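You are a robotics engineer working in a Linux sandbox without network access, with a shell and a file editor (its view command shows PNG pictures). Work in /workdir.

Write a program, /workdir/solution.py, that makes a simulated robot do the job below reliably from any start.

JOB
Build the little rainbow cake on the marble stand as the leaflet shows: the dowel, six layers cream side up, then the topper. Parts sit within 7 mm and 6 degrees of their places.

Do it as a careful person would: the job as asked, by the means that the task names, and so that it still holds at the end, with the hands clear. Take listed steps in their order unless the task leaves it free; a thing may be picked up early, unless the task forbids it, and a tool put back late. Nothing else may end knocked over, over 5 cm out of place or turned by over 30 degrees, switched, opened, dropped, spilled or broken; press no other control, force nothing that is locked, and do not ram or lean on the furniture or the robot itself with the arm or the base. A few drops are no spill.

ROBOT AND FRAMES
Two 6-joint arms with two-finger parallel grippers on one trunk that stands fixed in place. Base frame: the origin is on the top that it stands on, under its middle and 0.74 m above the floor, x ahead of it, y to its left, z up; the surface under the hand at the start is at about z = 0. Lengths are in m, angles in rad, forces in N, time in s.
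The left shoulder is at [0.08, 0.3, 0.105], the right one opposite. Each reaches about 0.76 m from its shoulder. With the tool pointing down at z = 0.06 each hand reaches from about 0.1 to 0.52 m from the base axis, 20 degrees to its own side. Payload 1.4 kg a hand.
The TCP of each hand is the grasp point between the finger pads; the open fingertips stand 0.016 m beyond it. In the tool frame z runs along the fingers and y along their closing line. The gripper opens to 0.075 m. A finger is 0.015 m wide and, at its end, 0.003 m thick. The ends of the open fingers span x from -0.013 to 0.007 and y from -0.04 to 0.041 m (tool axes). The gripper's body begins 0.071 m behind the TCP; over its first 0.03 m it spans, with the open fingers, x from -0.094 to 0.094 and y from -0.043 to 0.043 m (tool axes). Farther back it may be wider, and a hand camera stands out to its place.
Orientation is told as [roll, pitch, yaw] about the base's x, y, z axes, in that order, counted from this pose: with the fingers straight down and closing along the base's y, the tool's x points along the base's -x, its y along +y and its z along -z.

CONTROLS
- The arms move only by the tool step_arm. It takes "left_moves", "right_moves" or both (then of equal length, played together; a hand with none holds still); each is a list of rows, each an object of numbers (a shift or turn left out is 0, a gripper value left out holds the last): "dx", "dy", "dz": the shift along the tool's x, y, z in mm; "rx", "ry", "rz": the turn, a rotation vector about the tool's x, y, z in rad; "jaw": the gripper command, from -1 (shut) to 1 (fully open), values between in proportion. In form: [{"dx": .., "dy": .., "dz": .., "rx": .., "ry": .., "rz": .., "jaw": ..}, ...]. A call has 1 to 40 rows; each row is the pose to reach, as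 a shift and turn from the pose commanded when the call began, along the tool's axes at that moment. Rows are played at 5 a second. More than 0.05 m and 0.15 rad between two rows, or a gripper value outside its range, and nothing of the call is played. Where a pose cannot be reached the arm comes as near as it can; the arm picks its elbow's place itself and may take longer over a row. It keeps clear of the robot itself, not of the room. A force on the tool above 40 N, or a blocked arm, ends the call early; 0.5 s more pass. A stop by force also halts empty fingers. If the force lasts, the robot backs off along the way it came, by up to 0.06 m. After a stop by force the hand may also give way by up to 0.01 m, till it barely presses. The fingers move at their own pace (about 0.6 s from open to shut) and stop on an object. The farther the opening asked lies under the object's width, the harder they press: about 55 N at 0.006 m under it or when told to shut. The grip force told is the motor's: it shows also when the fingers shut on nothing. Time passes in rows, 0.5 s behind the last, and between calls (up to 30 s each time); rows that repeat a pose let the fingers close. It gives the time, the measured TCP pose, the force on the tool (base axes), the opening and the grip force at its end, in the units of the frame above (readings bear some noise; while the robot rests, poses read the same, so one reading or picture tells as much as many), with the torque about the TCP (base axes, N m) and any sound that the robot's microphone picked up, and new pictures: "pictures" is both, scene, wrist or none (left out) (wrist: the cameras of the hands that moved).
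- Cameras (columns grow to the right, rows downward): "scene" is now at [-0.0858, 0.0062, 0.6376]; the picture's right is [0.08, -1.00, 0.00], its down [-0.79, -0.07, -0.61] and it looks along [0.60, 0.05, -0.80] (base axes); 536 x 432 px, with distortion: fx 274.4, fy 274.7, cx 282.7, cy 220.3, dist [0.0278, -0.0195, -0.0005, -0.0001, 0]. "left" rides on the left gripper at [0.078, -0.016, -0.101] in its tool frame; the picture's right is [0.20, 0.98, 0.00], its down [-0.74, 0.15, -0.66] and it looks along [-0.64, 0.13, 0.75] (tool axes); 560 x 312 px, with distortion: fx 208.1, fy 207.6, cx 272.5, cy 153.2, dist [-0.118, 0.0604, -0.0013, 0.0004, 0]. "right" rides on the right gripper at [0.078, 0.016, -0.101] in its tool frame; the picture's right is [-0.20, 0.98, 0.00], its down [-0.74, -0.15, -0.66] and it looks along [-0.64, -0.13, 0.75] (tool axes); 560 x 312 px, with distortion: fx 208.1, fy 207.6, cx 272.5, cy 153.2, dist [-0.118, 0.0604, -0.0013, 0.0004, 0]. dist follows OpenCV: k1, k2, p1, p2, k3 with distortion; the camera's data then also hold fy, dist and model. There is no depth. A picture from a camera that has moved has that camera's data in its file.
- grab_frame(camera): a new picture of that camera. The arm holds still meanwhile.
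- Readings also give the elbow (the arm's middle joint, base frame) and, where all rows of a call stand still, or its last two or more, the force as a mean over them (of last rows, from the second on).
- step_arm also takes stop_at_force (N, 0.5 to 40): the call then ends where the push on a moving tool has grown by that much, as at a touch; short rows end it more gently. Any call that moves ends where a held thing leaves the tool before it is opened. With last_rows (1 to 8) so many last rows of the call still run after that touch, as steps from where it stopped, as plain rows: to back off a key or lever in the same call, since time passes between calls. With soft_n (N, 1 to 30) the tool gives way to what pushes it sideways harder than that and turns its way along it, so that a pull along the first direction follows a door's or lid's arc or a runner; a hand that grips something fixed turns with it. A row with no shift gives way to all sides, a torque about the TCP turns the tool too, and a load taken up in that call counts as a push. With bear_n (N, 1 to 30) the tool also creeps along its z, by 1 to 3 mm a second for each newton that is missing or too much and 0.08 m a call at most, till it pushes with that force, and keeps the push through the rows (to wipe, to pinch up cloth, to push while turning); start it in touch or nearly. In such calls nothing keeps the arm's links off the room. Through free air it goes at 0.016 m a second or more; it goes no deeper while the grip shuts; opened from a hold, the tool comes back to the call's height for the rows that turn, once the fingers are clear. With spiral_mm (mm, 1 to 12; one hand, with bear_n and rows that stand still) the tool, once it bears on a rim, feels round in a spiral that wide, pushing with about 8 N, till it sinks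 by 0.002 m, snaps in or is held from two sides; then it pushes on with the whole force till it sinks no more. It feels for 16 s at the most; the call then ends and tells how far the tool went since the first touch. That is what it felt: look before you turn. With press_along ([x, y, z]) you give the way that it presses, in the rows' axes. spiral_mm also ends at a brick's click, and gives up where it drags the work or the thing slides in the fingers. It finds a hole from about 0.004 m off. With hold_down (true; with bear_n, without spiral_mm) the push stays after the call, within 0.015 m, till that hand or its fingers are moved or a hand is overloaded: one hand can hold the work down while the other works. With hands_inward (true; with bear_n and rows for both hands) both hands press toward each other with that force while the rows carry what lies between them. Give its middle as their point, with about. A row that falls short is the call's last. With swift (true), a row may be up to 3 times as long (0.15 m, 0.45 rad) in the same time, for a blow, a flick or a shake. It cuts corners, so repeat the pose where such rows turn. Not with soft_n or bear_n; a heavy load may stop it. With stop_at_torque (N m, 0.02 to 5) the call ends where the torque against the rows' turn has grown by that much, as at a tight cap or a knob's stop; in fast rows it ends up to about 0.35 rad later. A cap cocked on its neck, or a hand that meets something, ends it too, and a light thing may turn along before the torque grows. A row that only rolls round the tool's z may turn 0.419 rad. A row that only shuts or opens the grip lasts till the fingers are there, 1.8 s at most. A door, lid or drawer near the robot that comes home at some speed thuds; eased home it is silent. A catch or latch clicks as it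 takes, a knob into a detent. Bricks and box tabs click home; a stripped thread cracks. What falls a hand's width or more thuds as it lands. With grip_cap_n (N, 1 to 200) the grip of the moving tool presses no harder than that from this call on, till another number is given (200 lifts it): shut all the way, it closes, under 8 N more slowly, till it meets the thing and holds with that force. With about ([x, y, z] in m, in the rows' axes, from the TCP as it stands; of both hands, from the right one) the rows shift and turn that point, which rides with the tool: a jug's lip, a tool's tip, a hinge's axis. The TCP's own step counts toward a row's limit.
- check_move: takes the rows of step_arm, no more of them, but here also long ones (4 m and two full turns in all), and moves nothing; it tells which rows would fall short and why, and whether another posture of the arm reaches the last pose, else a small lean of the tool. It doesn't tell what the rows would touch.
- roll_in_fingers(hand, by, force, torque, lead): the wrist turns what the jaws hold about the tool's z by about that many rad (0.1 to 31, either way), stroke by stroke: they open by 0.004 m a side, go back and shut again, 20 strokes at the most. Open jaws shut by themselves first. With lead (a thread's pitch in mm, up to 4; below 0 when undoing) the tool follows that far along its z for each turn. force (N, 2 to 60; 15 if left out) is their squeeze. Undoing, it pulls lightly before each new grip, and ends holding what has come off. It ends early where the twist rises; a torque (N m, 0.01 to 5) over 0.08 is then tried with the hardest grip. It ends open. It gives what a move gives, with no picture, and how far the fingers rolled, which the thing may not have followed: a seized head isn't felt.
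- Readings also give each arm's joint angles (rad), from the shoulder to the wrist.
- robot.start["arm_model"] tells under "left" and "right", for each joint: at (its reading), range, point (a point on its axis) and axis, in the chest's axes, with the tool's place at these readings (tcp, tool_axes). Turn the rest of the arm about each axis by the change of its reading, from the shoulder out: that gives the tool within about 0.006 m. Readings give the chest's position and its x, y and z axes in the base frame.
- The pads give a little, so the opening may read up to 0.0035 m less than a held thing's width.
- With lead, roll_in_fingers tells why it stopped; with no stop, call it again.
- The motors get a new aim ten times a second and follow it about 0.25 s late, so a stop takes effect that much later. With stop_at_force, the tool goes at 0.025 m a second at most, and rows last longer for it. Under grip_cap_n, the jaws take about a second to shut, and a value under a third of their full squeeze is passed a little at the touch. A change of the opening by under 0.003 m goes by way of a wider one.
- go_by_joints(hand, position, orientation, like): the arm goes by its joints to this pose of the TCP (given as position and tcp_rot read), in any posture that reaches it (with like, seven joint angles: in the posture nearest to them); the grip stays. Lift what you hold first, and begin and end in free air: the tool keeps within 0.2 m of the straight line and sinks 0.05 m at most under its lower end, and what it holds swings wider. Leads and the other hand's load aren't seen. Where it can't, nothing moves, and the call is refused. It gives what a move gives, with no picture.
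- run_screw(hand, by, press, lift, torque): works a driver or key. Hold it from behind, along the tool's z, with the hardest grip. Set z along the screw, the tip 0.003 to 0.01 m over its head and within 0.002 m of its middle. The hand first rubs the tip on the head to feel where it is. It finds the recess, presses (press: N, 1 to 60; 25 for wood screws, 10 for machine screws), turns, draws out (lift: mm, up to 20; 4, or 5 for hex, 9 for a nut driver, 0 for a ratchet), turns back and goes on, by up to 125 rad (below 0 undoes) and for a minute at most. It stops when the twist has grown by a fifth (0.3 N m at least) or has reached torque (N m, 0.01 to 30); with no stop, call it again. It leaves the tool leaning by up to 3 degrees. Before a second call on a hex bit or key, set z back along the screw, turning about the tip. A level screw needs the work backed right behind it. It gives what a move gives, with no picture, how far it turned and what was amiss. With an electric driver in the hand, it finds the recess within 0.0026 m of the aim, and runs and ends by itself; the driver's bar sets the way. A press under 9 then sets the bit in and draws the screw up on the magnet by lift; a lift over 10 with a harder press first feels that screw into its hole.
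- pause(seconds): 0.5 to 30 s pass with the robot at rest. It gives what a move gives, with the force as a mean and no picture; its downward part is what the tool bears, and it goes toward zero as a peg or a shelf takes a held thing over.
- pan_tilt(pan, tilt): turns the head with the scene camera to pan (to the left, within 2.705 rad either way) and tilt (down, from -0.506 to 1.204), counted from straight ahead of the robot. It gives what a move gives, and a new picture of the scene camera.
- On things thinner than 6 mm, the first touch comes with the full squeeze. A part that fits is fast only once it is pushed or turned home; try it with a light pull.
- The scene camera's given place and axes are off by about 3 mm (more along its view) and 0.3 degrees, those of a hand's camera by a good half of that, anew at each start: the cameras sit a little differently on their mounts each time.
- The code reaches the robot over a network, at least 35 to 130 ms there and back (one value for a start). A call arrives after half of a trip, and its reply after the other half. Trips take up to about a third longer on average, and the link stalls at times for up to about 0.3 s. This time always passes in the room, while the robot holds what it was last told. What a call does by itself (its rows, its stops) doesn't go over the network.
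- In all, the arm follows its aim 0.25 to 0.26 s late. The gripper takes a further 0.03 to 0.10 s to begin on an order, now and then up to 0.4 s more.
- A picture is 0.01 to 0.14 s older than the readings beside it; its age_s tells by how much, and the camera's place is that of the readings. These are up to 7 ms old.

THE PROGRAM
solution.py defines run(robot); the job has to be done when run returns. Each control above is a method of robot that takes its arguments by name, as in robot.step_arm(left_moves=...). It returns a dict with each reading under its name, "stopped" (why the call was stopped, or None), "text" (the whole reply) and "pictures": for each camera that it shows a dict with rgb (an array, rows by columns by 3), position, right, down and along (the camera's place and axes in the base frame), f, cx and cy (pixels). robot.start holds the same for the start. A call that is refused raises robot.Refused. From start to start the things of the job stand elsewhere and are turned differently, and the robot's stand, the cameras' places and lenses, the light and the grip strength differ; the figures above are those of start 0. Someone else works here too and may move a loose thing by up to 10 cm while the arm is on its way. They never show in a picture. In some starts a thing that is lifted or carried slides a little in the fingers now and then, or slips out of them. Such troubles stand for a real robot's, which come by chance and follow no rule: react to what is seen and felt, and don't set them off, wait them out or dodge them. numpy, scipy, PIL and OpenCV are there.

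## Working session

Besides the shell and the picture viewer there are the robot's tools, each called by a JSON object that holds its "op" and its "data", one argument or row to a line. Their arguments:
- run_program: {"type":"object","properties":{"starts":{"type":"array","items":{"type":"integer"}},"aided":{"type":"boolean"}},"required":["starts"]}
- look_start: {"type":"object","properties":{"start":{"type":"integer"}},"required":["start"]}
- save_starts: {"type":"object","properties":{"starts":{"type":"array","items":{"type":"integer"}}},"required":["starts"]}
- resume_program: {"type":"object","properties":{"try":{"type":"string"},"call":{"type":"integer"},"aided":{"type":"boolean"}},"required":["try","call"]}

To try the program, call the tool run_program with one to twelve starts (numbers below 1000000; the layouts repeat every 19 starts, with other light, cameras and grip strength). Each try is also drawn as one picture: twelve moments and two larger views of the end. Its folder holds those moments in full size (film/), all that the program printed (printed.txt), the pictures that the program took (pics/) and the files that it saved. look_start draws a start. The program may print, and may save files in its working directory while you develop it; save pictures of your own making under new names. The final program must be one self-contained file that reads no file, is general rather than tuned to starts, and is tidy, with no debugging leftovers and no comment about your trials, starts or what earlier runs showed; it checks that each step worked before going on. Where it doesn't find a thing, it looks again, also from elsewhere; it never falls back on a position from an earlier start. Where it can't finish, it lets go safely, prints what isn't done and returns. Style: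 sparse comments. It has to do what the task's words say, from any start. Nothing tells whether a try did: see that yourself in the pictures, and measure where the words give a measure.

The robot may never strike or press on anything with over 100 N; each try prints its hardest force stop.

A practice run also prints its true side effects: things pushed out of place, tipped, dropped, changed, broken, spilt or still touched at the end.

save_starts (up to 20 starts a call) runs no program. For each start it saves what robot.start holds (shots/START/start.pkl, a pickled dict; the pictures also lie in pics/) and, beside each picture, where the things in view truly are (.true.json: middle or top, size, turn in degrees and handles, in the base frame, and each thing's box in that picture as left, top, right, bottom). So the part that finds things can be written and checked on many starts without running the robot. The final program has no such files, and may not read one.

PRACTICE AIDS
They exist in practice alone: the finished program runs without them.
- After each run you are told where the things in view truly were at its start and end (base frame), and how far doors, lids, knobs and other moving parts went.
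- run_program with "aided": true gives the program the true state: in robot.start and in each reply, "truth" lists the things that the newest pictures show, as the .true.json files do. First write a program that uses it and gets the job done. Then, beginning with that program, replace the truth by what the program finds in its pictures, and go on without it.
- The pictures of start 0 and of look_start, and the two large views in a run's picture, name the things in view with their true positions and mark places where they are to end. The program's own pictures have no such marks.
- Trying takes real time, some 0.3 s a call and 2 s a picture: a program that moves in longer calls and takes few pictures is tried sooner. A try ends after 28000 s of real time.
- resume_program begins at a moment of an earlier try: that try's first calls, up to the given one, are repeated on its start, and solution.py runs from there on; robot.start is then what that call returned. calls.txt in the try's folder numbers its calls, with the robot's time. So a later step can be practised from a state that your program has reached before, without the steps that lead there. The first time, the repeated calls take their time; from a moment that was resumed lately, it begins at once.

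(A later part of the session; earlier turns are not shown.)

```bash
cd /workdir && wc -l src/*.py && cat src/job.py
```

```text
   307 src/arm.py
    80 src/cam.py
    31 src/exp_base.py
    30 src/exp_drop.py
    26 src/exp_meet.py
     5 src/exp_one.py
    21 src/exp_self.py
    13 src/exp_top.py
   333 src/find.py
   500 src/job.py
   156 src/kin.py
   167 src/parts.py
   146 src/plan.py
    62 src/rec.py
   254 src/render.py
    91 src/room.py
    29 src/solid.py
    87 src/topper.py
  2338 total


PARKED = (-0.45, 0.25, 0.19, 0.5, 0.0)
LOOKOUTS = [(0.1, 0.2, 0.16, 0.3, 0.9), (0.6, 0.2, 0.15, 0.22, -0.6), (0.75, 0.24, 0.17, 0.55, 0.1)]


def posture(arm, inward, reach, z, lean, twist):
    """Joint angles for a pose told from the arm's foot, the same for both arms but mirrored."""
    sense = -np.sign(arm.chain.foot[1])
    p = np.r_[arm.chain.foot[:2], z] + turn(UP, sense * inward)[:, 0] * reach
    return arm.solve(pose(tool_axes(sense * (inward + twist), lean), p), 0.01)


class Baker:
    def __init__(self, robot):
        self.rig = Rig(robot)
        self.arms, self.room = self.rig.arms, Room(self.rig)
        self.calibration = Calibration(self.arms)
        self.parts = [Dowel("dowel", 0), *(Layer(name, k) for k, name in enumerate(ORDER, 1)), Topper("topper", len(ORDER) + 1)]
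        self.placed = 0
        self.marks, self.mouths, self.practised = {}, {}, set()
        self.busy = self.hold = self.width = self.grasp_cost = None

    def hindered(self, arm, goal, opening):
        other = self.rig.other(arm)
        return apart(arm.body(goal, opening), other.body(other.q)) < 0.025 or self.room.route(arm, goal, opening)[1] > 0.006

    def go(self, arm, goal, opening=None, insist=True):
        """Travel through free air; with insist, the other arm makes way if it has to."""
        if not reached(goal):
            raise Trouble("a pose is out of reach")
        if np.abs(goal - arm.aim).max() < 0.02 and abs((opening or arm.opening) - arm.opening) < 0.003:
            return
        other, widest = self.rig.other(arm), max(opening or 0, arm.opening)
        if insist and self.hindered(arm, goal, widest):
            self.go(other, posture(other, *PARKED), insist=False)
        rows, lack = self.room.route(arm, goal, widest)
        log('way', arm.side, len(rows), 'lack', mm(lack)) if lack > 0 else 0
        if lack > 0.02:
            raise Trouble("there is no clear way")
        self.rig.move(arm, rows, goal, opening=opening)

    def stow(self, arm):
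        if arm.aim is not None and self.room.board:
            self.go(arm, posture(arm, *PARKED), insist=False)
        self.rig.anchor(arm, posture(arm, *PARKED))

    def park(self):
        idle, busy = sorted(self.arms, key=lambda arm: arm is self.busy)
        try:
            self.stow(idle)
        except Trouble:
            idle, busy = busy, idle
            self.stow(idle)
        self.stow(busy)

    def mouth(self):
        return self.calibration.x[self.marks["mouth"]].copy()

    def note_cake(self, stand):
        things, self.room.stand = self.room.things, stand
        things["stand"] = Cylinder(pose(p=stand * [1, 1, 0]), STAND_R, STAND_TOP)
        if self.placed:
            things["dowel"] = Cylinder(pose(p=stand), 0.009, POLE)
            crown = (self.placed == len(self.parts)) * (TOPPER_H - PIN_L - LAYER_H)
            things["cake"] = Cylinder(pose(p=stand), LAYER_R, (self.placed - 1) * LAYER_H + crown)

    def note_part(self, part, T):
        middle = apply(T, part.middle)
        R = swing(T[:3, 2], UP) @ T[:3, :3] if T[2, 2] > np.cos(part.plumb) else T[:3, :3]
        part.T = pose(R, middle - R @ part.middle)
        self.room.things[part.name] = part.solid()

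    def note_layers(self, view, layers, gate):
        """Keep the loose layers as solids and as landmarks; one that lies farther off than gate has been moved."""
        sighted = []
        for name, found in layers.items():
            top, mark = apply(found.T, SPONGE_H * UP), self.marks.get(name)
            if name in ORDER[:max(self.placed - (self.hold is None), 0)] or found.match < 0.85 and mark:
                continue
            if mark is None or norm(top - self.calibration.x[mark]) > gate + 0.15 * norm(top - view.T[:3, 3]) ** 2:
                log('new place of', name, mm(found.p))
                level = 0.003 if -0.008 < self.room.off_board(top) < 0.04 or view.arm else 0.0007
                self.marks[name] = self.calibration.landmark(top, [0.006, 0.006, level])
                self.room.things[name] = Cylinder(found.T, LAYER_R, LAYER_H)
                if name in ORDER:
                    self.note_part(self.parts[1 + ORDER.index(name)], found.T)
            sighted.append((self.marks[name], top, True))
        if view.arm:
            self.calibration.add(view, sighted)

    def covered(self, view, skip, more=()):
        """Mask of the things that are known."""
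        hulls = [*more, *(solid.hull for name, solid in self.room.things.items() if name not in (*skip, "trunk", "leaflet"))]
        mask = np.any([masked(view, hull) for hull in hulls if apply(inv(view.T), hull)[:, 2].min() > 0.02], 0)
        return ndimage.binary_dilation(mask | view.robot, iterations=2)

    def take_stock(self, view):
        """Enter the furniture, the stand and the layers that a picture of the scene camera shows."""
        room, board, leaflet = self.room, find_board(view), find_leaflet(view)
        if board:
            room.board = Box(shifted(board.T, -0.05 * UP), BOARD_HALF + 0.05 * UP)
        if leaflet:
            room.things["leaflet"] = leaflet
        view.screen = self.rig.screen = room.things.get("leaflet")
        stand = room.board and find_stand(view, room)
        log('stock', board and (mm(board.p), round(board.match, 2)), leaflet and mm(leaflet.hull.mean(0)), stand and (mm(stand.p), round(stand.match, 2)))
        if stand and (room.stand is None or norm(stand.p - room.stand) > 0.015):
            self.note_cake(stand.p)
            self.marks["mouth"] = self.calibration.landmark(stand.p + (self.placed > 0) * POLE * UP, [0.007, 0.007, 0.0007])
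            self.practised.clear()
        if room.board and room.stand is not None:
            self.note_layers(view, find_layers(view, room, ([0.01, 0.01, 0.0005], 0.2)), -0.06)
            cloth = find_cloth(view, self.covered(view, ["cloth"]))
            if cloth:
                room.things["cloth"] = cloth
            return True

    def search(self, part, view):
        """Of the places that have proved empty, only the last one gets a second look."""
        found = part.search(view, self.room, self.covered(view, [part.name, "stand", "rest"], part.empty[:-1]))
        log('search', part.name, found and (mm(found.p), mm(found.axis)), truth(part))
        if found:
            self.note_part(part, found.T)
        return found

    def lookouts(self):
        """Pictures of the table from the head and then, once the arms are calibrated, from the hands."""
        self.park()
        for pan in (0.0, -0.5, 0.5):
            view = self.rig.overlook(pan)
            if self.take_stock(view):
                yield view
        if not self.room.board or self.room.stand is None:
            raise Trouble("the board with the stand is not to be seen")
        for arm, spec in itertools.product(self.arms, LOOKOUTS * bool(self.calibration.sightings)):
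            self.go(arm, posture(arm, *spec), NARROW)
            yield self.rig.look(arm)

    def survey(self, *wanted):
        """Look from one place after another till the wanted parts are found."""
        for view in self.lookouts():
            wanted = [part for part in wanted if not self.search(part, view)]
            if not wanted:
                return True

    def calibrate(self):
        views = {arm: [] for arm in self.arms}
        for spec in LOOKOUTS:
            paths = {arm: spaced(arm, [arm.aim, posture(arm, *spec)]) for arm in views}
            self.rig.play({arm: np.vstack([path, path[-1]]) for arm, path in paths.items()})
            for arm in views:
                views[arm].append(self.rig.look(arm))
        for arm in views:
            arm.find_mount(views[arm])
            for view in views[arm]:
                layers = find_layers(view, self.room)
                self.note_layers(view, {name: layers[name] for name in layers if name in self.marks}, 0.07)
        self.calibration.solve((200, 50, 20, 10, 5, 5))

    def inspect(self, arm, part):
        """Measure the part from close by."""
        view = self.rig.look(arm)
        layers = find_layers(view, self.room)
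        self.note_layers(view, layers, 0.016)
        self.calibration.solve()
        before, view.T = view.T, arm.tool() @ arm.mount
        found = Fit(view.T @ inv(before) @ layers[part.name].T) if part.name in layers else part.spot(view, part.T)
        log('spot', mm(view.T[:3, 3] - before[:3, 3]), found and (mm(found.p), mm(found.axis), round(found.match, 2)), 'was', mm(part.T[:3, 3]), truth(part))
        part.empty = [] if found else [*part.empty, part.solid().hull]
        if not found:
            raise Trouble("it is not where it was")
        self.note_part(part, found.T)

    def tell_ends(self, dowel):
        """Look along a fallen dowel to learn which end has the bore."""
        middle, axis = apply(dowel.T, dowel.middle), dowel.T[:3, 2]
        for arm in sorted(self.arms, key=lambda arm: -abs(unit(middle - arm.chain.foot) @ axis)):
            other = self.rig.other(arm)
            q = self.room.viewpoint(arm, middle, along(axis, [-0.07, 0.07]), other.body(other.q), across(axis), 0.6)
            if q is None:
                continue
            self.go(arm, q, NARROW)
            view = self.rig.look(arm)
            found = dowel.spot(view, dowel.T)
            facing = found and unit(view.T[:3, 3] - middle) @ found.axis
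            if found and abs(facing) > 0.3:
                flip = pose(turn(AHEAD, np.pi), DOWEL_L * UP)
                T = found.T if facing > 0 else found.T @ flip
                log('ends', arm.side, round(facing, 2), round(found.match, 2), round(bore_darkness(view, T), 2))
                return self.note_part(dowel, T if bore_darkness(view, T) > 0.22 else T @ flip)
        raise Trouble("its ends are not to be seen")

    def approach(self, part, planner):
        """Hover where the best grasp begins and measure the part from there; returns that grasp's index."""
        arm = None
        for reluctance in (0, 0.7, 1.5, 3, 6):
            option = planner.choose(arm, reluctance)
            if option.arm is None:
                raise Trouble("there is no way to grasp it")
            tool, opening = part.T @ part.grasps[option.index], gape(part.widths[option.index])
            change = part.backed(tool) - option.arm.tool()
            log('choose', part.name, option.arm.side, round(option.cost, 2), 'lean', round(part.lean[option.index], 2), 'width', mm([opening, part.grips[option.index]]), 'q', option.arm.solve(tool))
            if option.arm is arm and norm(change[:3, 3]) < 0.03 and np.abs(change).max() < 0.3:
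                if abs(arm.opening - opening) > 0.004:
                    self.rig.grip(arm, opening)
                return option.index
            arm = self.busy = option.arm
            other, stations = self.rig.other(arm), planner.stations(arm, tool)
            if not reached(stations).all() or apart(other.body(other.q), arm.body(stations, WIDE)) < 0.05:
                self.go(other, posture(other, *PARKED), insist=False)
            self.go(arm, arm.solve(part.backed(tool), 0.04), opening)
            self.inspect(arm, part)
        raise Trouble("it does not stay in one place")

    def pick(self, part, planner):
        index = self.approach(part, planner)
        rig, arm, grasp, width = self.rig, self.busy, part.grasps[index], part.grips[index]
        part.missed.append(part.T @ grasp)
        far, near = (part.backed(part.T @ grasp, share) for share in (0.7, 0.17))
        rows = np.vstack([line(arm, arm.tool(), far), line(arm, far, near)])
        for tolerance in (0.0033, 0.0037, 0.0045, 0.0055):
            rig.settle(arm, shaken(np.vstack([rows, line(arm, arm.tool(rows[-1]), part.T @ grasp, 0.0025)])))
            view = rig.look(arm)
            found = part.spot(view, part.T) if part.number == 0 else part.check(view, part.T)
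            moved = found and apply(found.T, part.middle) - apply(part.T, part.middle)
            if not found or norm(moved) > 0.025 or norm(found.axis - part.T[:3, 2]) > 0.35:
                log('at grasp', found and (mm(moved), mm(found.axis), round(found.match, 2)), truth(part))
                raise Trouble("it is not between the fingers")
            if norm(moved) > 0.01 and self.room.distance(arm, arm.body(arm.q) + moved, [part.name]).min() < 0:
                raise Trouble("it lies too near to something else")
            part.T = shifted(part.T, moved)
            off, rows = (inv(arm.tool()) @ part.T @ grasp)[:3, 3], [arm.q]
            log('at grasp', mm(found.p), mm(found.axis), round(found.match, 2), 'off', mm(off), 'lag', mm(arm.aim - arm.q), truth(part))
            if np.abs(off * [1.1, 0.8, 1]).max() < tolerance:
                break
        else:
            raise Trouble("the fingers do not get round it")
        if part.number == 0 and part.lies():
            self.lower(arm.tool(), 0.008)
        hold = shifted(inv(arm.tool()) @ part.T, -off[1] * LEFT)
        rig.grip(arm, 0)
        log('opening', mm(arm.opening), truth(part))
        if abs(arm.opening + 0.0013 - width) > 0.002 + 0.07 * width:
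            raise Trouble("the fingers missed it")
        self.width, self.grasp_cost, part.missed, part.lifted = arm.opening, part.costs[index], [], True
        self.note_hold(part, hold)
        self.room.things.pop(part.name, None)
        self.marks.pop(part.name, None)
        rig.glide(arm, shifted(arm.tool(), part.lift * UP), 0.006)

    def note_hold(self, part, hold):
        self.hold = None if hold is None else part.squared(hold)
        self.busy.load = np.zeros((0, 3)) if hold is None else apply(hold, part.shape.hull)

    def lower(self, goal, most):
        """Slide down to the goal, and on by at most that much till the part bears; returns how far it stays above."""
        arm = self.busy
        for beyond in np.minimum(np.arange(0.005, most + 0.006, 0.007), most):
            rows = line(arm, arm.tool(), shifted(goal, -beyond * UP), 0.005)
            self.rig.move(arm, shaken(np.vstack([rows, [rows[-1]] * 4])))
            above = (arm.tool() - goal)[2, 3]
            log('lowered', mm((arm.tool() - goal)[:3, 3]), 'beyond', mm(beyond))
            if above + beyond > 0.0025:
                break
        return above

    def release(self, part):
        arm = self.busy
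        T = arm.tool()
        self.rig.grip(arm, gape(self.width))
        self.note_hold(part, None)
        self.rig.glide(arm, part.backed(T), 0.01)

    def lay_down(self, part, T):
        arm = self.busy
        log('lay down at', mm(T[:3, 3]), mm(T[:3, 2]))
        self.go(arm, arm.solve(shifted(T @ inv(self.hold), part.lift * UP), 0.04))
        self.lower(T @ inv(self.hold), 0.012)
        T = arm.tool() @ self.hold
        self.release(part)
        self.note_part(part, T)

    def follow(self, part, reach):
        """A picture of the holding hand and then one of the other, each with the held part as found in it."""
        arm, watcher = self.busy, self.rig.other(self.busy)
        view = self.rig.look(arm)
        found = part.check(view, arm.tool() @ self.hold)
        yield view, found
        view = self.rig.look(watcher)
        yield view, part.track(view, shifted(found.T, self.mouths[watcher] - self.mouths[arm]), reach)

    def sight(self, part, reach, first):
        """Where both hands' cameras show the held part and the mouth of its place, in the holding arm's frame.

        At first the mouth may lie outside the holding hand's picture; the third result tells whether both saw it.
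        """
        arm, seen, mouths, views, sure = self.busy, [], [], [], True
        for view, found in self.follow(part, reach + 0.004):
            a = view.arm
            if not found:
                raise Trouble(f"the {a.side} hand does not see it in the fingers")
            hidden = ndimage.binary_dilation(masked(view, apply(found.T, part.shape.hull)), iterations=3)
            mouth = find_mouth(view, part.number, self.mouths[a], reach, hidden)
            if first and a is arm and not (mouth and view.project(mouth.p)[1] > 8):
                mouth, sure = Fit(pose(p=self.mouths[a])), False
            if not mouth:
                raise Trouble(f"the {a.side} hand does not see its place")
            self.mouths[a] = mouth.p
            log('  ', a.side, 'held', mm(found.p), mm(found.axis), round(found.match, 2), 'mouth', mm(mouth.p), mm(mouth.axis), round(mouth.match, 2))
            seen.append(found), mouths.append(mouth), views.append(view)
        if part.number == 0 and seen[1].p[2] - mouths[1].p[2] > 0.018:
            seen[1] = Fit(slide_to_end(views[1], seen[1].T))
        rays, to = ([found.p - view.T[:3, 3] for found, view in zip(fits, views)] for fits in (mouths, seen))
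        sides = np.vstack([across(np.array(rays)), np.cross(across(rays[1]), unit(rays[1]))])
        offset = np.linalg.solve(sides, (sides * [*to, to[1]]).sum(1))
        axis, before = unit(np.cross(*np.cross([found.axis for found in seen], rays))), (arm.tool() @ self.hold)[:3, 2]
        change = axis * np.sign(axis[2]) - before
        axis = before + change * max(0.5, 1 - 0.02 / norm(change))
        rise = np.cross(sides[0], unit(rays[0]))
        slid = rise @ (to[0] - offset)
        log('   resid', mm(slid))
        if abs(slid) > 0.015:
            raise Trouble("the hands' cameras disagree on where it is")
        self.note_hold(part, inv(arm.tool()) @ pose(swing(seen[0].axis, axis) @ seen[0].T[:3, :3], seen[0].p - slid / rise[2] * UP))
        now = arm.tool() @ self.hold
        self.mouths[arm], self.views = now[:3, 3] - offset, views
        return now, self.mouths[arm], sure

    def in_line(self, part):
        """Whether both hands' cameras show the held part upright and in line with its place."""
        for view, found in self.follow(part, 0.01):
            mouth = self.mouths[view.arm]
            side = across(mouth - view.T[:3, 3])
            log('   in line', view.arm.side, found and (mm((found.p - mouth) @ side), mm(found.axis @ side), mm(found.p - mouth)[2], round(found.match, 2)))
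            if not found or abs((found.p - mouth) @ side) > 0.005 or abs(found.axis @ side) > 0.23:
                return False
        return True

    def engage(self, part):
        """Line the part up over the mouth and sink it a little way in, by the shoulder alone so that it keeps its line."""
        rig, arm, sure = self.rig, self.busy, False
        for attempt in range(9):
            now, mouth, sure = self.sight(part, 0.01 if sure else 0.03, attempt == 0)
            offset, upright = now[:3, 3] - mouth, swing(now[:3, 2], UP) @ now[:3, :3]
            _, joints, axes = arm.chain.frames(arm.q)
            sink = np.cross(axes[1], now[:3, 3] - joints[1])
            miss = offset - sink * offset[2] / sink[2]
            log('offset', mm(offset), 'miss', mm(miss[:2]), 'axis', mm(now[:2, 2]), 'mouth', mm(mouth), truth(part), truth(self.parts[0]) if part.number else '')
            level = norm(now[:2, 2]) < 0.05 + 0.005 * attempt
            if sure and level and norm(miss) < 0.0012 + 0.0001 * attempt and offset[2] < NEAR + 0.009:
                before, q = arm.tool(), arm.aim.copy()
                q[1] = arm.q[1] + STICTION[1] + (offset[2] + 0.01) / -sink[2]
                rig.move(arm, np.linspace(arm.aim, q, 9)[1:], q)
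                depth = mouth[2] - (arm.tool() @ self.hold)[2, 3]
                log('sunk to', mm(depth), 'lag', mm(arm.aim - arm.q))
                if depth > 0.0055 and self.in_line(part):
                    return pose(upright, mouth)
                rig.move(arm, np.linspace(arm.aim, arm.solve(shifted(before, 0.008 * UP), 0), 4)[1:])
            goal = pose(upright, mouth + sink * NEAR / sink[2]) @ inv(self.hold)
            rig.settle(arm, shaken(line(arm, arm.tool(), goal)))
        raise Trouble("it will not go in")

    def place(self, part, planner, misses):
        """Put the held part in its place, or else lay it down for a better grasp."""
        rig, arm, watcher = self.rig, self.busy, self.rig.other(self.busy)
        grasps, widths, regrasp = inv(self.hold)[None], np.array([self.width]), misses >= 2
        direct = planner.seat(arm, grasps, widths)
        direct.cost += self.grasp_cost
        layover = planner.layover(arm, grasps, widths, np.zeros(1)) if regrasp or direct.cost > EASY else Option()
        log('seat cost', round(direct.cost, 2), 'layover', round(layover.cost, 2))
        if layover.cost < min(direct.cost + regrasp * HARD, HOPELESS):
            return self.lay_down(part, layover.T)
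        if misses >= 4 or np.isinf(direct.cost):
            self.lay_down(part, planner.set_aside(arm, self.hold))
            raise Trouble("it cannot be put in place with this grasp")
        seat = direct.T
        down, over = part.reach_down(grasps[0]), shifted(seat, HOVER * UP)
        tools = shifted(seat, along(UP, [HOVER, -down / 2, -down]))
        busy = arm.body(arm.solve(np.vstack([tools, part.backed(tools[1:])]), -1), gape(self.width))
        viewpoint = self.room.viewpoint(watcher, planner.mouth, part.watched, busy, planner.mouth - (seat @ arm.mount)[:3, 3], part.slope)
        if viewpoint is None:
            raise Trouble("the other hand has nowhere to watch from")
        parked = np.abs(watcher.aim - posture(watcher, *PARKED)).max() < 0.1
        if not parked and not self.hindered(watcher, viewpoint, watcher.opening):
            self.go(watcher, viewpoint, NARROW, insist=False)
        self.go(arm, arm.solve(over, 0.04))
        self.go(watcher, viewpoint, NARROW, insist=False)
        self.mouths = {a: planner.mouth for a in self.arms}
        if (arm, type(part)) in self.practised:
            rig.settle(arm, shaken(line(arm, arm.tool(), shifted(seat, (NEAR + 0.004) * UP))))
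        T = self.engage(part)
        for view in self.views:
            self.calibration.add(view, [(self.marks["mouth"], self.mouths[view.arm], view.arm is arm)])
        down = part.reach_down(inv(self.hold))
        above = self.lower(shifted(T, -down * UP) @ inv(self.hold), 0.012 * (down >= part.depth))
        if down - above < min(0.014, down - 0.005):
            raise Trouble("it does not slide home")
        self.release(part)
        if not self.confirm(part):
            raise Trouble("it does not sit in its place")
        self.practised.add((arm, type(part)))
        return True

    def confirm(self, part):
        for arm in (self.rig.other(self.busy), self.busy):
            view = self.rig.look(arm)
            miss = part.seat_miss(view, self.mouths[arm])
            log('confirm', arm.side, miss is not None and mm(miss), truth(part))
            if miss is not None and norm(np.cross(miss, unit(self.mouths[arm] - view.T[:3, 3]))) < 0.007:
                return True

    def get_clear(self, part):
        """Draw the busy hand back from whatever it is at."""
        arm = self.busy
        if self.hold is not None and arm.opening < 0.5 * self.width:
            self.note_hold(part, None)
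        if self.hold is not None:
            lack = (self.mouth()[2] if self.mouths else BOARD + 0.03) + part.lift - (arm.tool() @ self.hold)[2, 3]
            if lack > 0.01:
                self.rig.glide(arm, shifted(arm.tool(), lack * UP))
        elif arm and self.room.distance(arm, apply(arm.tool(), 0.01 * UP)) < 0.02:
            self.width = max(arm.opening, 0.01)
            self.release(part)

    def recover(self, part):
        """Get clear after a failed step and look round; tells whether the part is in its place after all."""
        try:
            self.get_clear(part)
        except Trouble:
            self.stow(self.rig.other(self.busy))
            self.get_clear(part)
        if self.hold is None and self.mouths and self.confirm(part):
            self.park()
            return True
        self.mouths = {}
        if not self.survey(*[part] * (self.hold is None)):
            part.empty = []
            raise Trouble("it is nowhere to be seen")
        if self.hold is None and part.number == 0 and part.lies():
            self.tell_ends(part)

    def add(self, part):
        failed, misses = part.T is None, 0
        for whim in (0, 0, 0.25, -0.25, 0, 0.45, -0.45, 0.1, -0.1, 0.3, -0.3, 0):
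            self.arms[0].whim = self.arms[1].whim = whim * failed
            try:
                if failed and self.recover(part):
                    return True
                failed, planner = False, Planner(self.room, part, self.mouth())
                if self.hold is None:
                    misses = 0
                    self.pick(part, planner)
                if self.place(part, planner, misses):
                    return True
            except FAULTS as trouble:
                failed, misses = True, misses + 1
                print(f"{part.name}: {trouble}")
                log('TROUBLE', part.name, trouble, truth(part), '' if isinstance(trouble, Trouble) else traceback.format_exc())
                trouble_hook(self)

    def prepare(self):
        self.survey(self.parts[0], self.parts[-1])
        self.calibrate()

    def leave(self):
        """Put down what is still held and take the hands away."""
        if self.placed < len(self.parts) and self.busy:
            part = self.parts[self.placed]
            self.get_clear(part)
            if self.hold is not None:
                self.lay_down(part, Planner(self.room, part, self.mouth()).set_aside(self.busy, self.hold))
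        self.park()

    def build(self):
        ready = self.room.stand is not None or persist(self.prepare)
        while ready and self.placed < len(self.parts) and self.add(self.parts[self.placed]):
            self.room.things.pop(self.parts[self.placed].name, None)
            self.placed, self.mouths = self.placed + 1, {}
            self.calibration.solve()
            if self.placed == 1:
                self.marks["mouth"] = self.calibration.landmark(self.mouth() + POLE * UP, [0.003, 0.003, 0.001])
            self.note_cake(self.mouth() - POLE * UP)
            checkpoint(self)
        persist(self.leave)
        left = [part.name for part in self.parts[self.placed:]]
        print("Not put in place: " + ", ".join(left) if left else "The cake is built.")


def persist(step):
    for _ in range(3):
        try:
            step()
            return True
        except FAULTS as trouble:
            print(trouble)


def run(robot):
    Baker(robot).build()
```

```bash
cd /workdir && cat src/parts.py src/topper.py src/rec.py && cat t102.py && cat build.sh
```

```text
HEADINGS, LEANS = circle(24), np.radians(np.arange(-177, 180, 6))
FALLEN = np.vstack([tipped(0, [0, np.pi], 0), tipped(*grid(circle(12), np.radians([35, 90, 145]), [0]))])


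def grasp_poses(heading, lean, level, pad):
    R = tool_axes(heading, lean)
    return pose(R, along(UP, level) - times(R, along(UP, pad)))


class Part:
    """A part of the cake. Its origin is the end that goes first onto or into its place, and its z points up there.

    depth is how far it slides from the mouth of its place to its seat. grasps are tool poses in its own frame,
    each with the width that the fingers have to clear and the grip that they then shut on.
    """
    lift, back_off, plumb, slope, facing, rolling = 0.03, 0.055, 0.08, 0.36, 0.0, 0.0

    def __init__(self, name, number):
        self.name, self.number, self.T = name, number, None
        self.missed, self.empty, self.lifted = [], [], False

    def lies(self):
        return abs(self.T[2, 2]) < 0.5

    def solid(self):
        return Cylinder(self.T, self.radius, self.height)

    def backed(self, tools, share=1.0):
        return tools @ pose(p=-share * self.back_off * UP)

    def reach_down(self, grasps):
        """How much of the depth the hand can follow."""
        return np.full(grasps.shape[:-2], self.depth)

    def squared(self, hold):
        """The pose in the tool's frame once the pads have had their say."""
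        return hold

    def check(self, view, T):
        """Track the part in a picture of the hand whose fingers are round it."""
        return self.track(view, T, 0.014)

    def seat_miss(self, view, mouth):
        """How far from its seat the picture shows the part; None if it isn't there."""
        top = mouth + (self.number == 0) * POLE * UP
        found = find_mouth(view, self.number + 1, top, 0.012)
        return found and found.p - top


class Layer(Part):
    shape, radius, height, middle = LAYER, LAYER_R, LAYER_H, LAYER_H / 2 * UP
    resting, rolling = np.vstack([tipped(0, np.pi / 2, circle(12)), FALLEN[:2]]), 4.0
    heading, lean = grid(HEADINGS, LEANS)
    level = 0.0075 + 0.0035 * np.sign(np.cos(lean))
    grasps = grasp_poses(heading, lean, level, 0.0097)
    widths = grips = np.full(len(lean), 2 * LAYER_R)
    costs = 3 * np.minimum((lean - 0.66) ** 2, 1)

    def __init__(self, name, number):
        super().__init__(name, number)
        self.depth = POLE - (number - 1) * LAYER_H
        self.watched = np.vstack([ring(LAYER_R, 0.045, 6), ring(LAYER_R, -self.depth - 0.005, 6)])

    def reach_down(self, grasps):
        rise = np.maximum(-grasps[..., 2, 2], 0.1)
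        return np.minimum(self.depth, (inv(grasps)[..., 2, 3] - PALM - 0.006) / rise)

    def search(self, view, room, hidden):
        plan = Plan(view, BOARD + LAYER_H, hidden)
        spots = plan.peaks(blur(sponge_hues(self.name)(plan.rgb)[1] * plan.seen, 6), 0.08)
        found = find_layers(view, room).get(self.name) or best_of(self.spot(view, pose(p=p - self.middle)) for p, _ in spots[:3])
        return found and room.rested(view, LAYER, found)

    def spot(self, view, T):
        turns = np.vstack([FALLEN, [T[:3, :3]]])
        guesses = guess_poses(view, LAYER, sponge_hues(self.name), apply(T, self.middle), turns, 0.03, False)
        log('   guesses', [(round(g.match), mm(g.axis)) for g in guesses[:3]])
        least = max(0.8 * guesses[0].match, 90)
        return best_of([fit_layer(view, guess.T, (0.01, 0.1)) for guess in guesses[:3] if guess.match > least], 0.52)

    def track(self, view, T, reach):
        return track_layer(view, self.name, T, reach, (0.0015, 0.003))

    def check(self, view, T):
        found = track_layer(view, self.name, T, 0.014, (0.004, 0.1), 0.6)
        # The cream makes a layer seem tipped a little toward the camera.
        return found and Fit(pose(turn(across(found.p - view.T[:3, 3]), -0.052) @ found.T[:3, :3], found.p), found.match)


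class Dowel(Part):
    shape, radius, height, middle = DOWEL, 0.009, DOWEL_L, DOWEL_L / 2 * UP
    resting = tipped(0, np.pi / 2, circle(12))
    lift, back_off, depth = 0.045, 0.065, SOCKET
    watched = np.vstack([ring(0.025, 0, 6), 0.075 * UP])
    # The fingertips reach past its axis by bite; only the lesser one is to be had while it lies.
    heading, lean, level, bite = grid(HEADINGS, LEANS[np.abs(np.sin(LEANS)) > 0.3], (0.045, 0.055, 0.07, 0.095), (0.004, 0.01))
    grasps = grasp_poses(heading, lean, level, TIP_PAD[2] - (bite - TIP_PAD[0] * np.abs(np.cos(lean))) / np.abs(np.sin(lean)))
    grips = np.full(len(lean), 2 * DOWEL_R)
    widths = grips * (bite > DOWEL_R)
    shows_foot = (lean > 0) & ((level + 0.02) * np.sin(lean) < 0.066)
    costs = np.where(shows_foot, 2 * (lean - 0.62) ** 2 + 30 * np.abs(level - 0.07) + (bite < DOWEL_R), np.inf)

    def search(self, view, room, hidden):
        found = find_standing_dowel(view, hidden)
        if found and (not self.lifted or room.things["rest"].distance(found.p) < 0.01):
            room.things["rest"] = Box(find_rest(view, np.r_[found.p[:2], REST_TOP]), REST_HALF)
            return found
        found = self.T is not None and find_lying_dowel(view, room, hidden)
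        return found and room.rested(view, DOWEL, found)

    def spot(self, view, T):
        if self.lies():
            found = trace_dowel(view, T, 0, 0.025, 0.25)
            return Fit(laid_level(view, found.T, T[2, 3]), found.match) if found.match > 0.3 else None
        depths = along(np.cross(UP, across(T[:3, 3] - view.T[:3, 3])), np.linspace(-0.03, 0.03, 7))
        found = best_of([trace_dowel(view, guess, REST_TOP - T[2, 3], 0.025, 0.06) for guess in shifted(T, depths)], 0.4)
        return found and Fit(slide_to_foot(view, found.T, REST_TOP), found.match)

    def track(self, view, T, reach):
        return trace_dowel(view, T, 0, reach, 0.15)

    def squared(self, hold):
        axis, (x, y, z) = hold[:3, 2], hold[:3, 3]
        return pose(swing(axis, axis * [1, 0, 1]) @ hold[:3, :3], (x, np.clip(y, -0.001, 0.001), z))

    def check(self, view, T):
        return trace_dowel(view, T, 0, 0.004, 0.01)


class Topper(Part):
    shape, radius, height, middle = TOPPER, CLOUD_R, TOPPER_H, 0.03 * UP
    resting = np.vstack([tipped(0, *grid([ON_PIN, ON_PIN + 0.28], circle(12))), tipped(0, ON_ARCH, [np.pi / 2, -np.pi / 2])])
    back_off, depth, plumb, slope, facing = 0.072, PIN_L, 0.2, 0.3, 0.6
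    watched = np.vstack([ring(LAYER_R, -LAYER_H, 6), ring(CLOUD_R, 0.075, 6)])
    by_arch = grid([0, np.pi], LEANS[(LEANS > -0.8) & (LEANS < 1.6)], [0.055], [ARCH_T], [2 * CLOUD_R, ARCH_T])
    by_cloud = grid(HEADINGS, LEANS, [0.0275], [2 * CLOUD_R], [2 * CLOUD_R])
    heading, lean, level, grips, widths = np.hstack([by_arch, by_cloud])
    grasps = grasp_poses(heading, lean, level, 0.008)
    # With too little lean the cloud hides the pin from the hand's camera.
    spare = lean - np.where(grips > ARCH_T, 0.75, 0.87)
    costs = np.minimum(np.where(spare < 0, 10, 1) * spare ** 2, 3) + 0.3 * (grips > ARCH_T) + 0.5 * (widths == ARCH_T)

    def reach_down(self, grasps):
        tips = apply(grasps, np.array([TIP_BACK, TIP_PAD, (-0.015, 0, 0.004)]))
        return np.minimum(self.depth, tips[..., 2].min(-1))

    def search(self, view, room, hidden):
        return find_topper(view, room, hidden)

    def spot(self, view, T):
        guesses = guess_topper(view, apply(T, TOPPER.middle), 0.03, False, np.vstack([RESTING, [T[:3, :3]]]))
        log('   guesses', [(round(g.match), mm(g.axis)) for g in guesses[:3]])
        tilt = 0.1 if guesses[0].axis[2] > 0 else 0.005
        return best_of([fit(view, TOPPER, guess.T, (2, 1), (0.01, [tilt, tilt, 0.1])) for guess in guesses[:3] if guess.match > 90], 0.5)

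    def track(self, view, T, reach):
        return track_topper(view, T, reach)

    def seat_miss(self, view, mouth):
        seat = mouth - PIN_L * UP
        guess = guess_topper(view, seat + TOPPER.middle, 0.012, False, turn(UP, circle(12, np.pi)))[0]
        found = fit(view, TOPPER, guess.T, (1,), (0.005, 0.05))
        log('   topper', round(guess.match), round(found.match, 2), mm(found.axis))
        if guess.match > 90 and abs(found.axis @ across(seat - view.T[:3, 3])) < 0.12:
            return apply(found.T, self.middle) - seat - self.middle


PIN_L, CLOUD_Z, CLOUD_R, ARCH_Z, ARCH_R, ARCH_T, TOPPER_H = 0.0225, 0.03, 0.0245, 0.0395, 0.0218, 0.0056, 0.061
BANDS = np.linspace(0.0043, ARCH_R, 7)
ARCH = Lathe([*((r, -ARCH_T / 2) for r in BANDS), *((r, ARCH_T / 2) for r in BANDS[::-1]), (BANDS[0], -ARCH_T / 2)],
             [3, 4, 5, 6, 7, 8, 8, 8, 7, 6, 5, 4, 3, 3], pose(turn(AHEAD, np.pi / 2), ARCH_Z * UP), -0.012)
CLOUD = Lathe([(0, PIN_L), (0.0235, PIN_L), (CLOUD_R, 0.0265), (0.0234, 0.0303), (0.021, 0.033), (0.0146, 0.0384), (0, 0.0404)],
              [1, 0, 0, 0, 0, 0])
TOPPER = Shape([ARCH, CLOUD, Lathe([(0, 0), (0.0017, 0.003), (0.0017, PIN_L)], [2, 2])],
               [(0.0003, 0), (0.024, PIN_L), (CLOUD_R, 0.03)], 0.036 * UP, ((0, 1), (8,), (3, 4, 5), (6, 7)))
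TOPPER.hull = np.vstack([TOPPER.hull] + [apply(ARCH.frame, ring(ARCH_R, side * ARCH_T / 2, 20)[:11]) for side in (1, -1)])
ON_PIN, ON_ARCH = np.radians(44), np.radians(124)


RESTING = np.vstack([tipped(*grid([0], [0], circle(12, np.pi))), tipped(*grid(circle(10), [ON_PIN / 2], circle(6, np.pi))),
                     tipped(*grid(circle(18), [ON_PIN], circle(6, np.pi))), tipped(*grid(circle(24), [ON_ARCH], [np.pi / 2]))])


def rainbow_hues(rgb):
    """How plain, how red and how green or blue each pixel is."""
    red, green, blue = np.moveaxis(np.log(rgb + 10), -1, 0)
    return np.clip([plainness(rgb), (red - 1.4 * green + 0.4 * blue - 0.2) / 0.35,
                    (np.maximum(green, blue) - red - 0.08) / 0.2], 0, 1)


def guess_topper(view, middle, reach, hidden, turns=RESTING):
    return guess_poses(view, TOPPER, rainbow_hues, middle, turns, reach, hidden)


def find_cloth(view, hidden):
    """A solid round the widest cluster of red stripes."""
    plan = Plan(view, 0.02, hidden)
    red = (rainbow_hues(plan.rgb)[1] > 0.4) & plan.seen
    labels = ndimage.label(ndimage.distance_transform_edt(~red) * plan.CELL < 0.022)[0] * red
    sizes = np.bincount(labels[red], minlength=1)
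    if sizes.max() * plan.CELL ** 2 > 0.0015:
        middle, size, angle = cv2.minAreaRect(plan.points[labels == sizes.argmax(), :2].astype(np.float32))
        if max(size) > 0.09:
            return Box(pose(turn(UP, np.radians(angle)), (*middle, 0.03)), np.r_[np.divide(size, 2), 0.03])


def topper_spots(view, hidden):
    """Small things on the table with edges all round, most likely first."""
    free = ~(view.robot | hidden)
    whole, a, b = (blur(x * free, 4) for x in edge_tensor(np.log(blur(view.rgb, 0.7) + 25), 0.08))
    plan = Plan(view, 0.03)
    roundness = sample(view, plan.points, whole - 0.8 * np.hypot(a, b) + blur(rainbow_hues(view.rgb)[1] * free, 4))
    lone = roundness - plan.at(roundness, ring(0.06, 0, 16)).mean(0)
    return [p for p, _ in plan.peaks(lone * (plan.points[..., 0] > 0.1), 0.03)[:8]]


def find_topper(view, room, hidden):
    spots = sorted(topper_spots(view, hidden), key=lambda p: -guess_topper(view, p, 0.024, hidden, RESTING[::5])[0].match)
    best = best_of([guess_topper(view, p, 0.024, hidden)[0] for p in spots[:4]], 90)
    log('topper guess', best and (mm(best.p), round(best.match)))
    return best and room.rested(view, TOPPER, best)


def follow_pin(view, T):
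    """Swing the topper about its cloud onto the brown line that runs out from under it, and end the pin there."""
    middle, side = apply(T, CLOUD_Z * UP), unit(np.cross(T[:3, 2], T[:3, 3] - view.T[:3, 3]))
    swings, lengths = np.arange(-0.3, 0.3, 0.01), np.arange(0.006, CLOUD_Z + 0.005, 0.0005)
    axes = unit(T[:3, 2] + along(side, swings))
    points = middle - axes[:, None] * lengths[:, None]
    brown = blur(np.log(view.rgb + 10) @ np.float32([0, 1, -1.6]), 0.6)
    own, left, right = (sample(view, points + k * 0.0032 * side, brown) for k in (0, 1, -1))
    eye = apply(inv(T), view.T[:3, 3])
    behind = np.isin(TOPPER.cast(eye, apply(inv(T), points).reshape(-1, 3) - eye)[2], (0, 1)).reshape(own.shape)
    free = ~behind & (sample(view, points, view.robot * 1.0) < 0.5)
    scores = np.cumsum((np.tanh(3 * np.maximum(own - np.maximum(left, right), 0)) - 0.3) * free, 1)
    scores -= 30 * swings[:, None] ** 2 + ((lengths - CLOUD_Z) / 0.004) ** 2
    i, j = np.unravel_index(scores.argmax(), scores.shape)
    log('   pin', round(scores[i, j], 1), round(swings[i], 2), mm(lengths[j] - CLOUD_Z), free[i, :j].sum() / 2)
    return pose(swing(T[:3, 2], axes[i]) @ T[:3, :3], points[i, j]) if scores[i, j] > 8.5 else None


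def track_topper(view, T, reach):
    """One picture doesn't tell how the topper leans toward the camera: that is left as it is."""
    side = unit(np.cross(T[:3, 2], T[:3, 3] - view.T[:3, 3]))
    guess = guess_near(view, TOPPER, rainbow_hues, T, reach, 0.75)
    found = fit(view, TOPPER, guess.T, (1,), (0.003, 0.06), locked=side)
    log('      topper', round(guess.match), mm(guess.axis - T[:3, 2]), round(found.match, 2))
    if found.match < (0.45 if guess.match > 40 else 0.82):
        return None
    pinned, spine = follow_pin(view, found.T), along(UP, [CLOUD_Z, TOPPER_H])
    unmoved = norm(view.project(apply(found.T, spine)) - view.project(apply(T, spine))).max() < 4
    return Fit(pinned if pinned is not None else T if unmoved else found.T, found.match)


import pickle, traceback, time as _time
np.set_printoptions(precision=4, suppress=True, linewidth=200)
def mm(x): return (np.asarray(x, float) * 1000).round(1).tolist()
_LOG = open('log.txt', 'w')
_REC = None
def log(*a):
    print('[%d %.0fs]' % (_REC.n, _REC.t), *a, file=_LOG, flush=True)
class Recorder:
    def __init__(s, robot):
        global _REC
        s.robot, s.start, s.Refused, s.n, s.t = robot, robot.start, robot.Refused, 0, robot.start['t']
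        s.f = open('rec.pkl', 'wb'); s.truth = {}; s.dump('start', {}, robot.start); _REC = s
    def dump(s, name, k, r):
        r = dict(r)
        for t in r.get('truth') or []: s.truth[t['name']] = t
        if r.get('pictures'):
            r['pictures'] = {c: {**p, 'rgb': cv2.imencode('.png', np.asarray(p['rgb']))[1]} for c, p in r['pictures'].items()}
        pickle.dump((name, k, r), s.f); s.f.flush()
    def __getattr__(s, name):
        def call(**k):
            s.n += 1
            try: r = getattr(s.robot, name)(**k)
            except s.Refused as e:
                s.dump(name, k, {'refused': str(e)}); log('REFUSED', name, e); raise
            s.t = r.get('t', s.t); s.dump(name, k, r)
            odd = [l for l in r['text'].split('\n') if not l.startswith(('t:', 'left_', 'right_', 'chest', 'head', 'truth', 'pictures')) and 'joints allow' not in l and l != 'taken' and not l.startswith('stops so far')]
            if odd or r.get('stopped'): log('NOTE', name, r.get('stopped'), str(odd)[:400])
            return r
        return call
_run = run
def run(robot):
    t0 = _time.time()
    try:
        if robot.start['t'] > 1: resumed(Recorder(robot)).build()
        else: _run(Recorder(robot))
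    except Exception: log(traceback.format_exc()); print(traceback.format_exc()[-600:])
    log('real', round(_time.time() - t0), 'cpu', round(_time.process_time()))
def truth(part):
    t = _REC.truth.get({'dowel': 'cake dowel', 'topper': 'rainbow topper'}.get(part.name, part.name + ' sponge layer'))
    return ('TRUE', [round(x * 1000) for x in t['centre']], t.get('tilt'), t.get('yaw')) if t else ''

import sys, types, glob
def _register():
    m = sys.modules['sol'] = types.ModuleType('sol')
    for k, v in list(globals().items()):
        if isinstance(v, type) and v.__module__ in (Recorder.__module__, 'sol') and v is not Recorder: v.__module__ = 'sol'; setattr(m, k, v)
def checkpoint(b):
    _register(); robot = b.rig.robot; b.rig.robot = b.views = None
    pickle.dump((b, _REC.truth), open('state_%.1f.pkl' % _REC.t, 'wb')); b.rig.robot = robot
    log('CHECKPOINT')
def resumed(robot):
    _register()
    f = min(glob.glob('/workdir/runs/*/state_*.pkl'), key=lambda f: abs(float(f.split('state_')[1][:-4]) - robot.start['t']))
    log('resume', f); b, _REC.truth = pickle.load(open(f, 'rb')); b.rig.robot = robot
    return b

_TROUBLES = [0]; _MAXT = 5
def trouble_hook(b):
    _TROUBLES[0] += 1; checkpoint(b)
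    if _TROUBLES[0] >= _MAXT: raise RuntimeError('too many troubles')
import glob,re,sys,numpy as np
for f in sorted(glob.glob('runs/03[45]*/log.txt')):
    L=open(f).read().split('\n'); name=None; out={}; own=None
    for l in L:
        m=re.search(r'choose (\w+) (\w+).*width \[[\d.]+, ([\d.]+)',l)
        if m: name,side,w=m.groups()
        m=re.search(r'(\w+) held .* mouth (\[.*?\]) \[.*?\] ([-\d.]+)',l)
        if m and m.group(1)==side: own=np.array(eval(m.group(2))) if float(m.group(3))>0 else None
        m=re.search(r'\] offset .* mouth (\[.*?\])',l)
        if m and own is not None:
            d=np.array(eval(m.group(1)))-own; out.setdefault(name,[]).append(int(round(np.linalg.norm(d)*-np.sign(d[2]))))
    print(f.split('/')[1],w,{k:v for k,v in out.items() if k in('topper','red','dowel')})
#!/bin/bash
cd /workdir/src; cat kin.py solid.py cam.py render.py find.py $(ls topper.py 2>/dev/null) arm.py room.py parts.py plan.py job.py rec.py $@ > ../solution.py; cd ..; python3 -m py_compile solution.py
```

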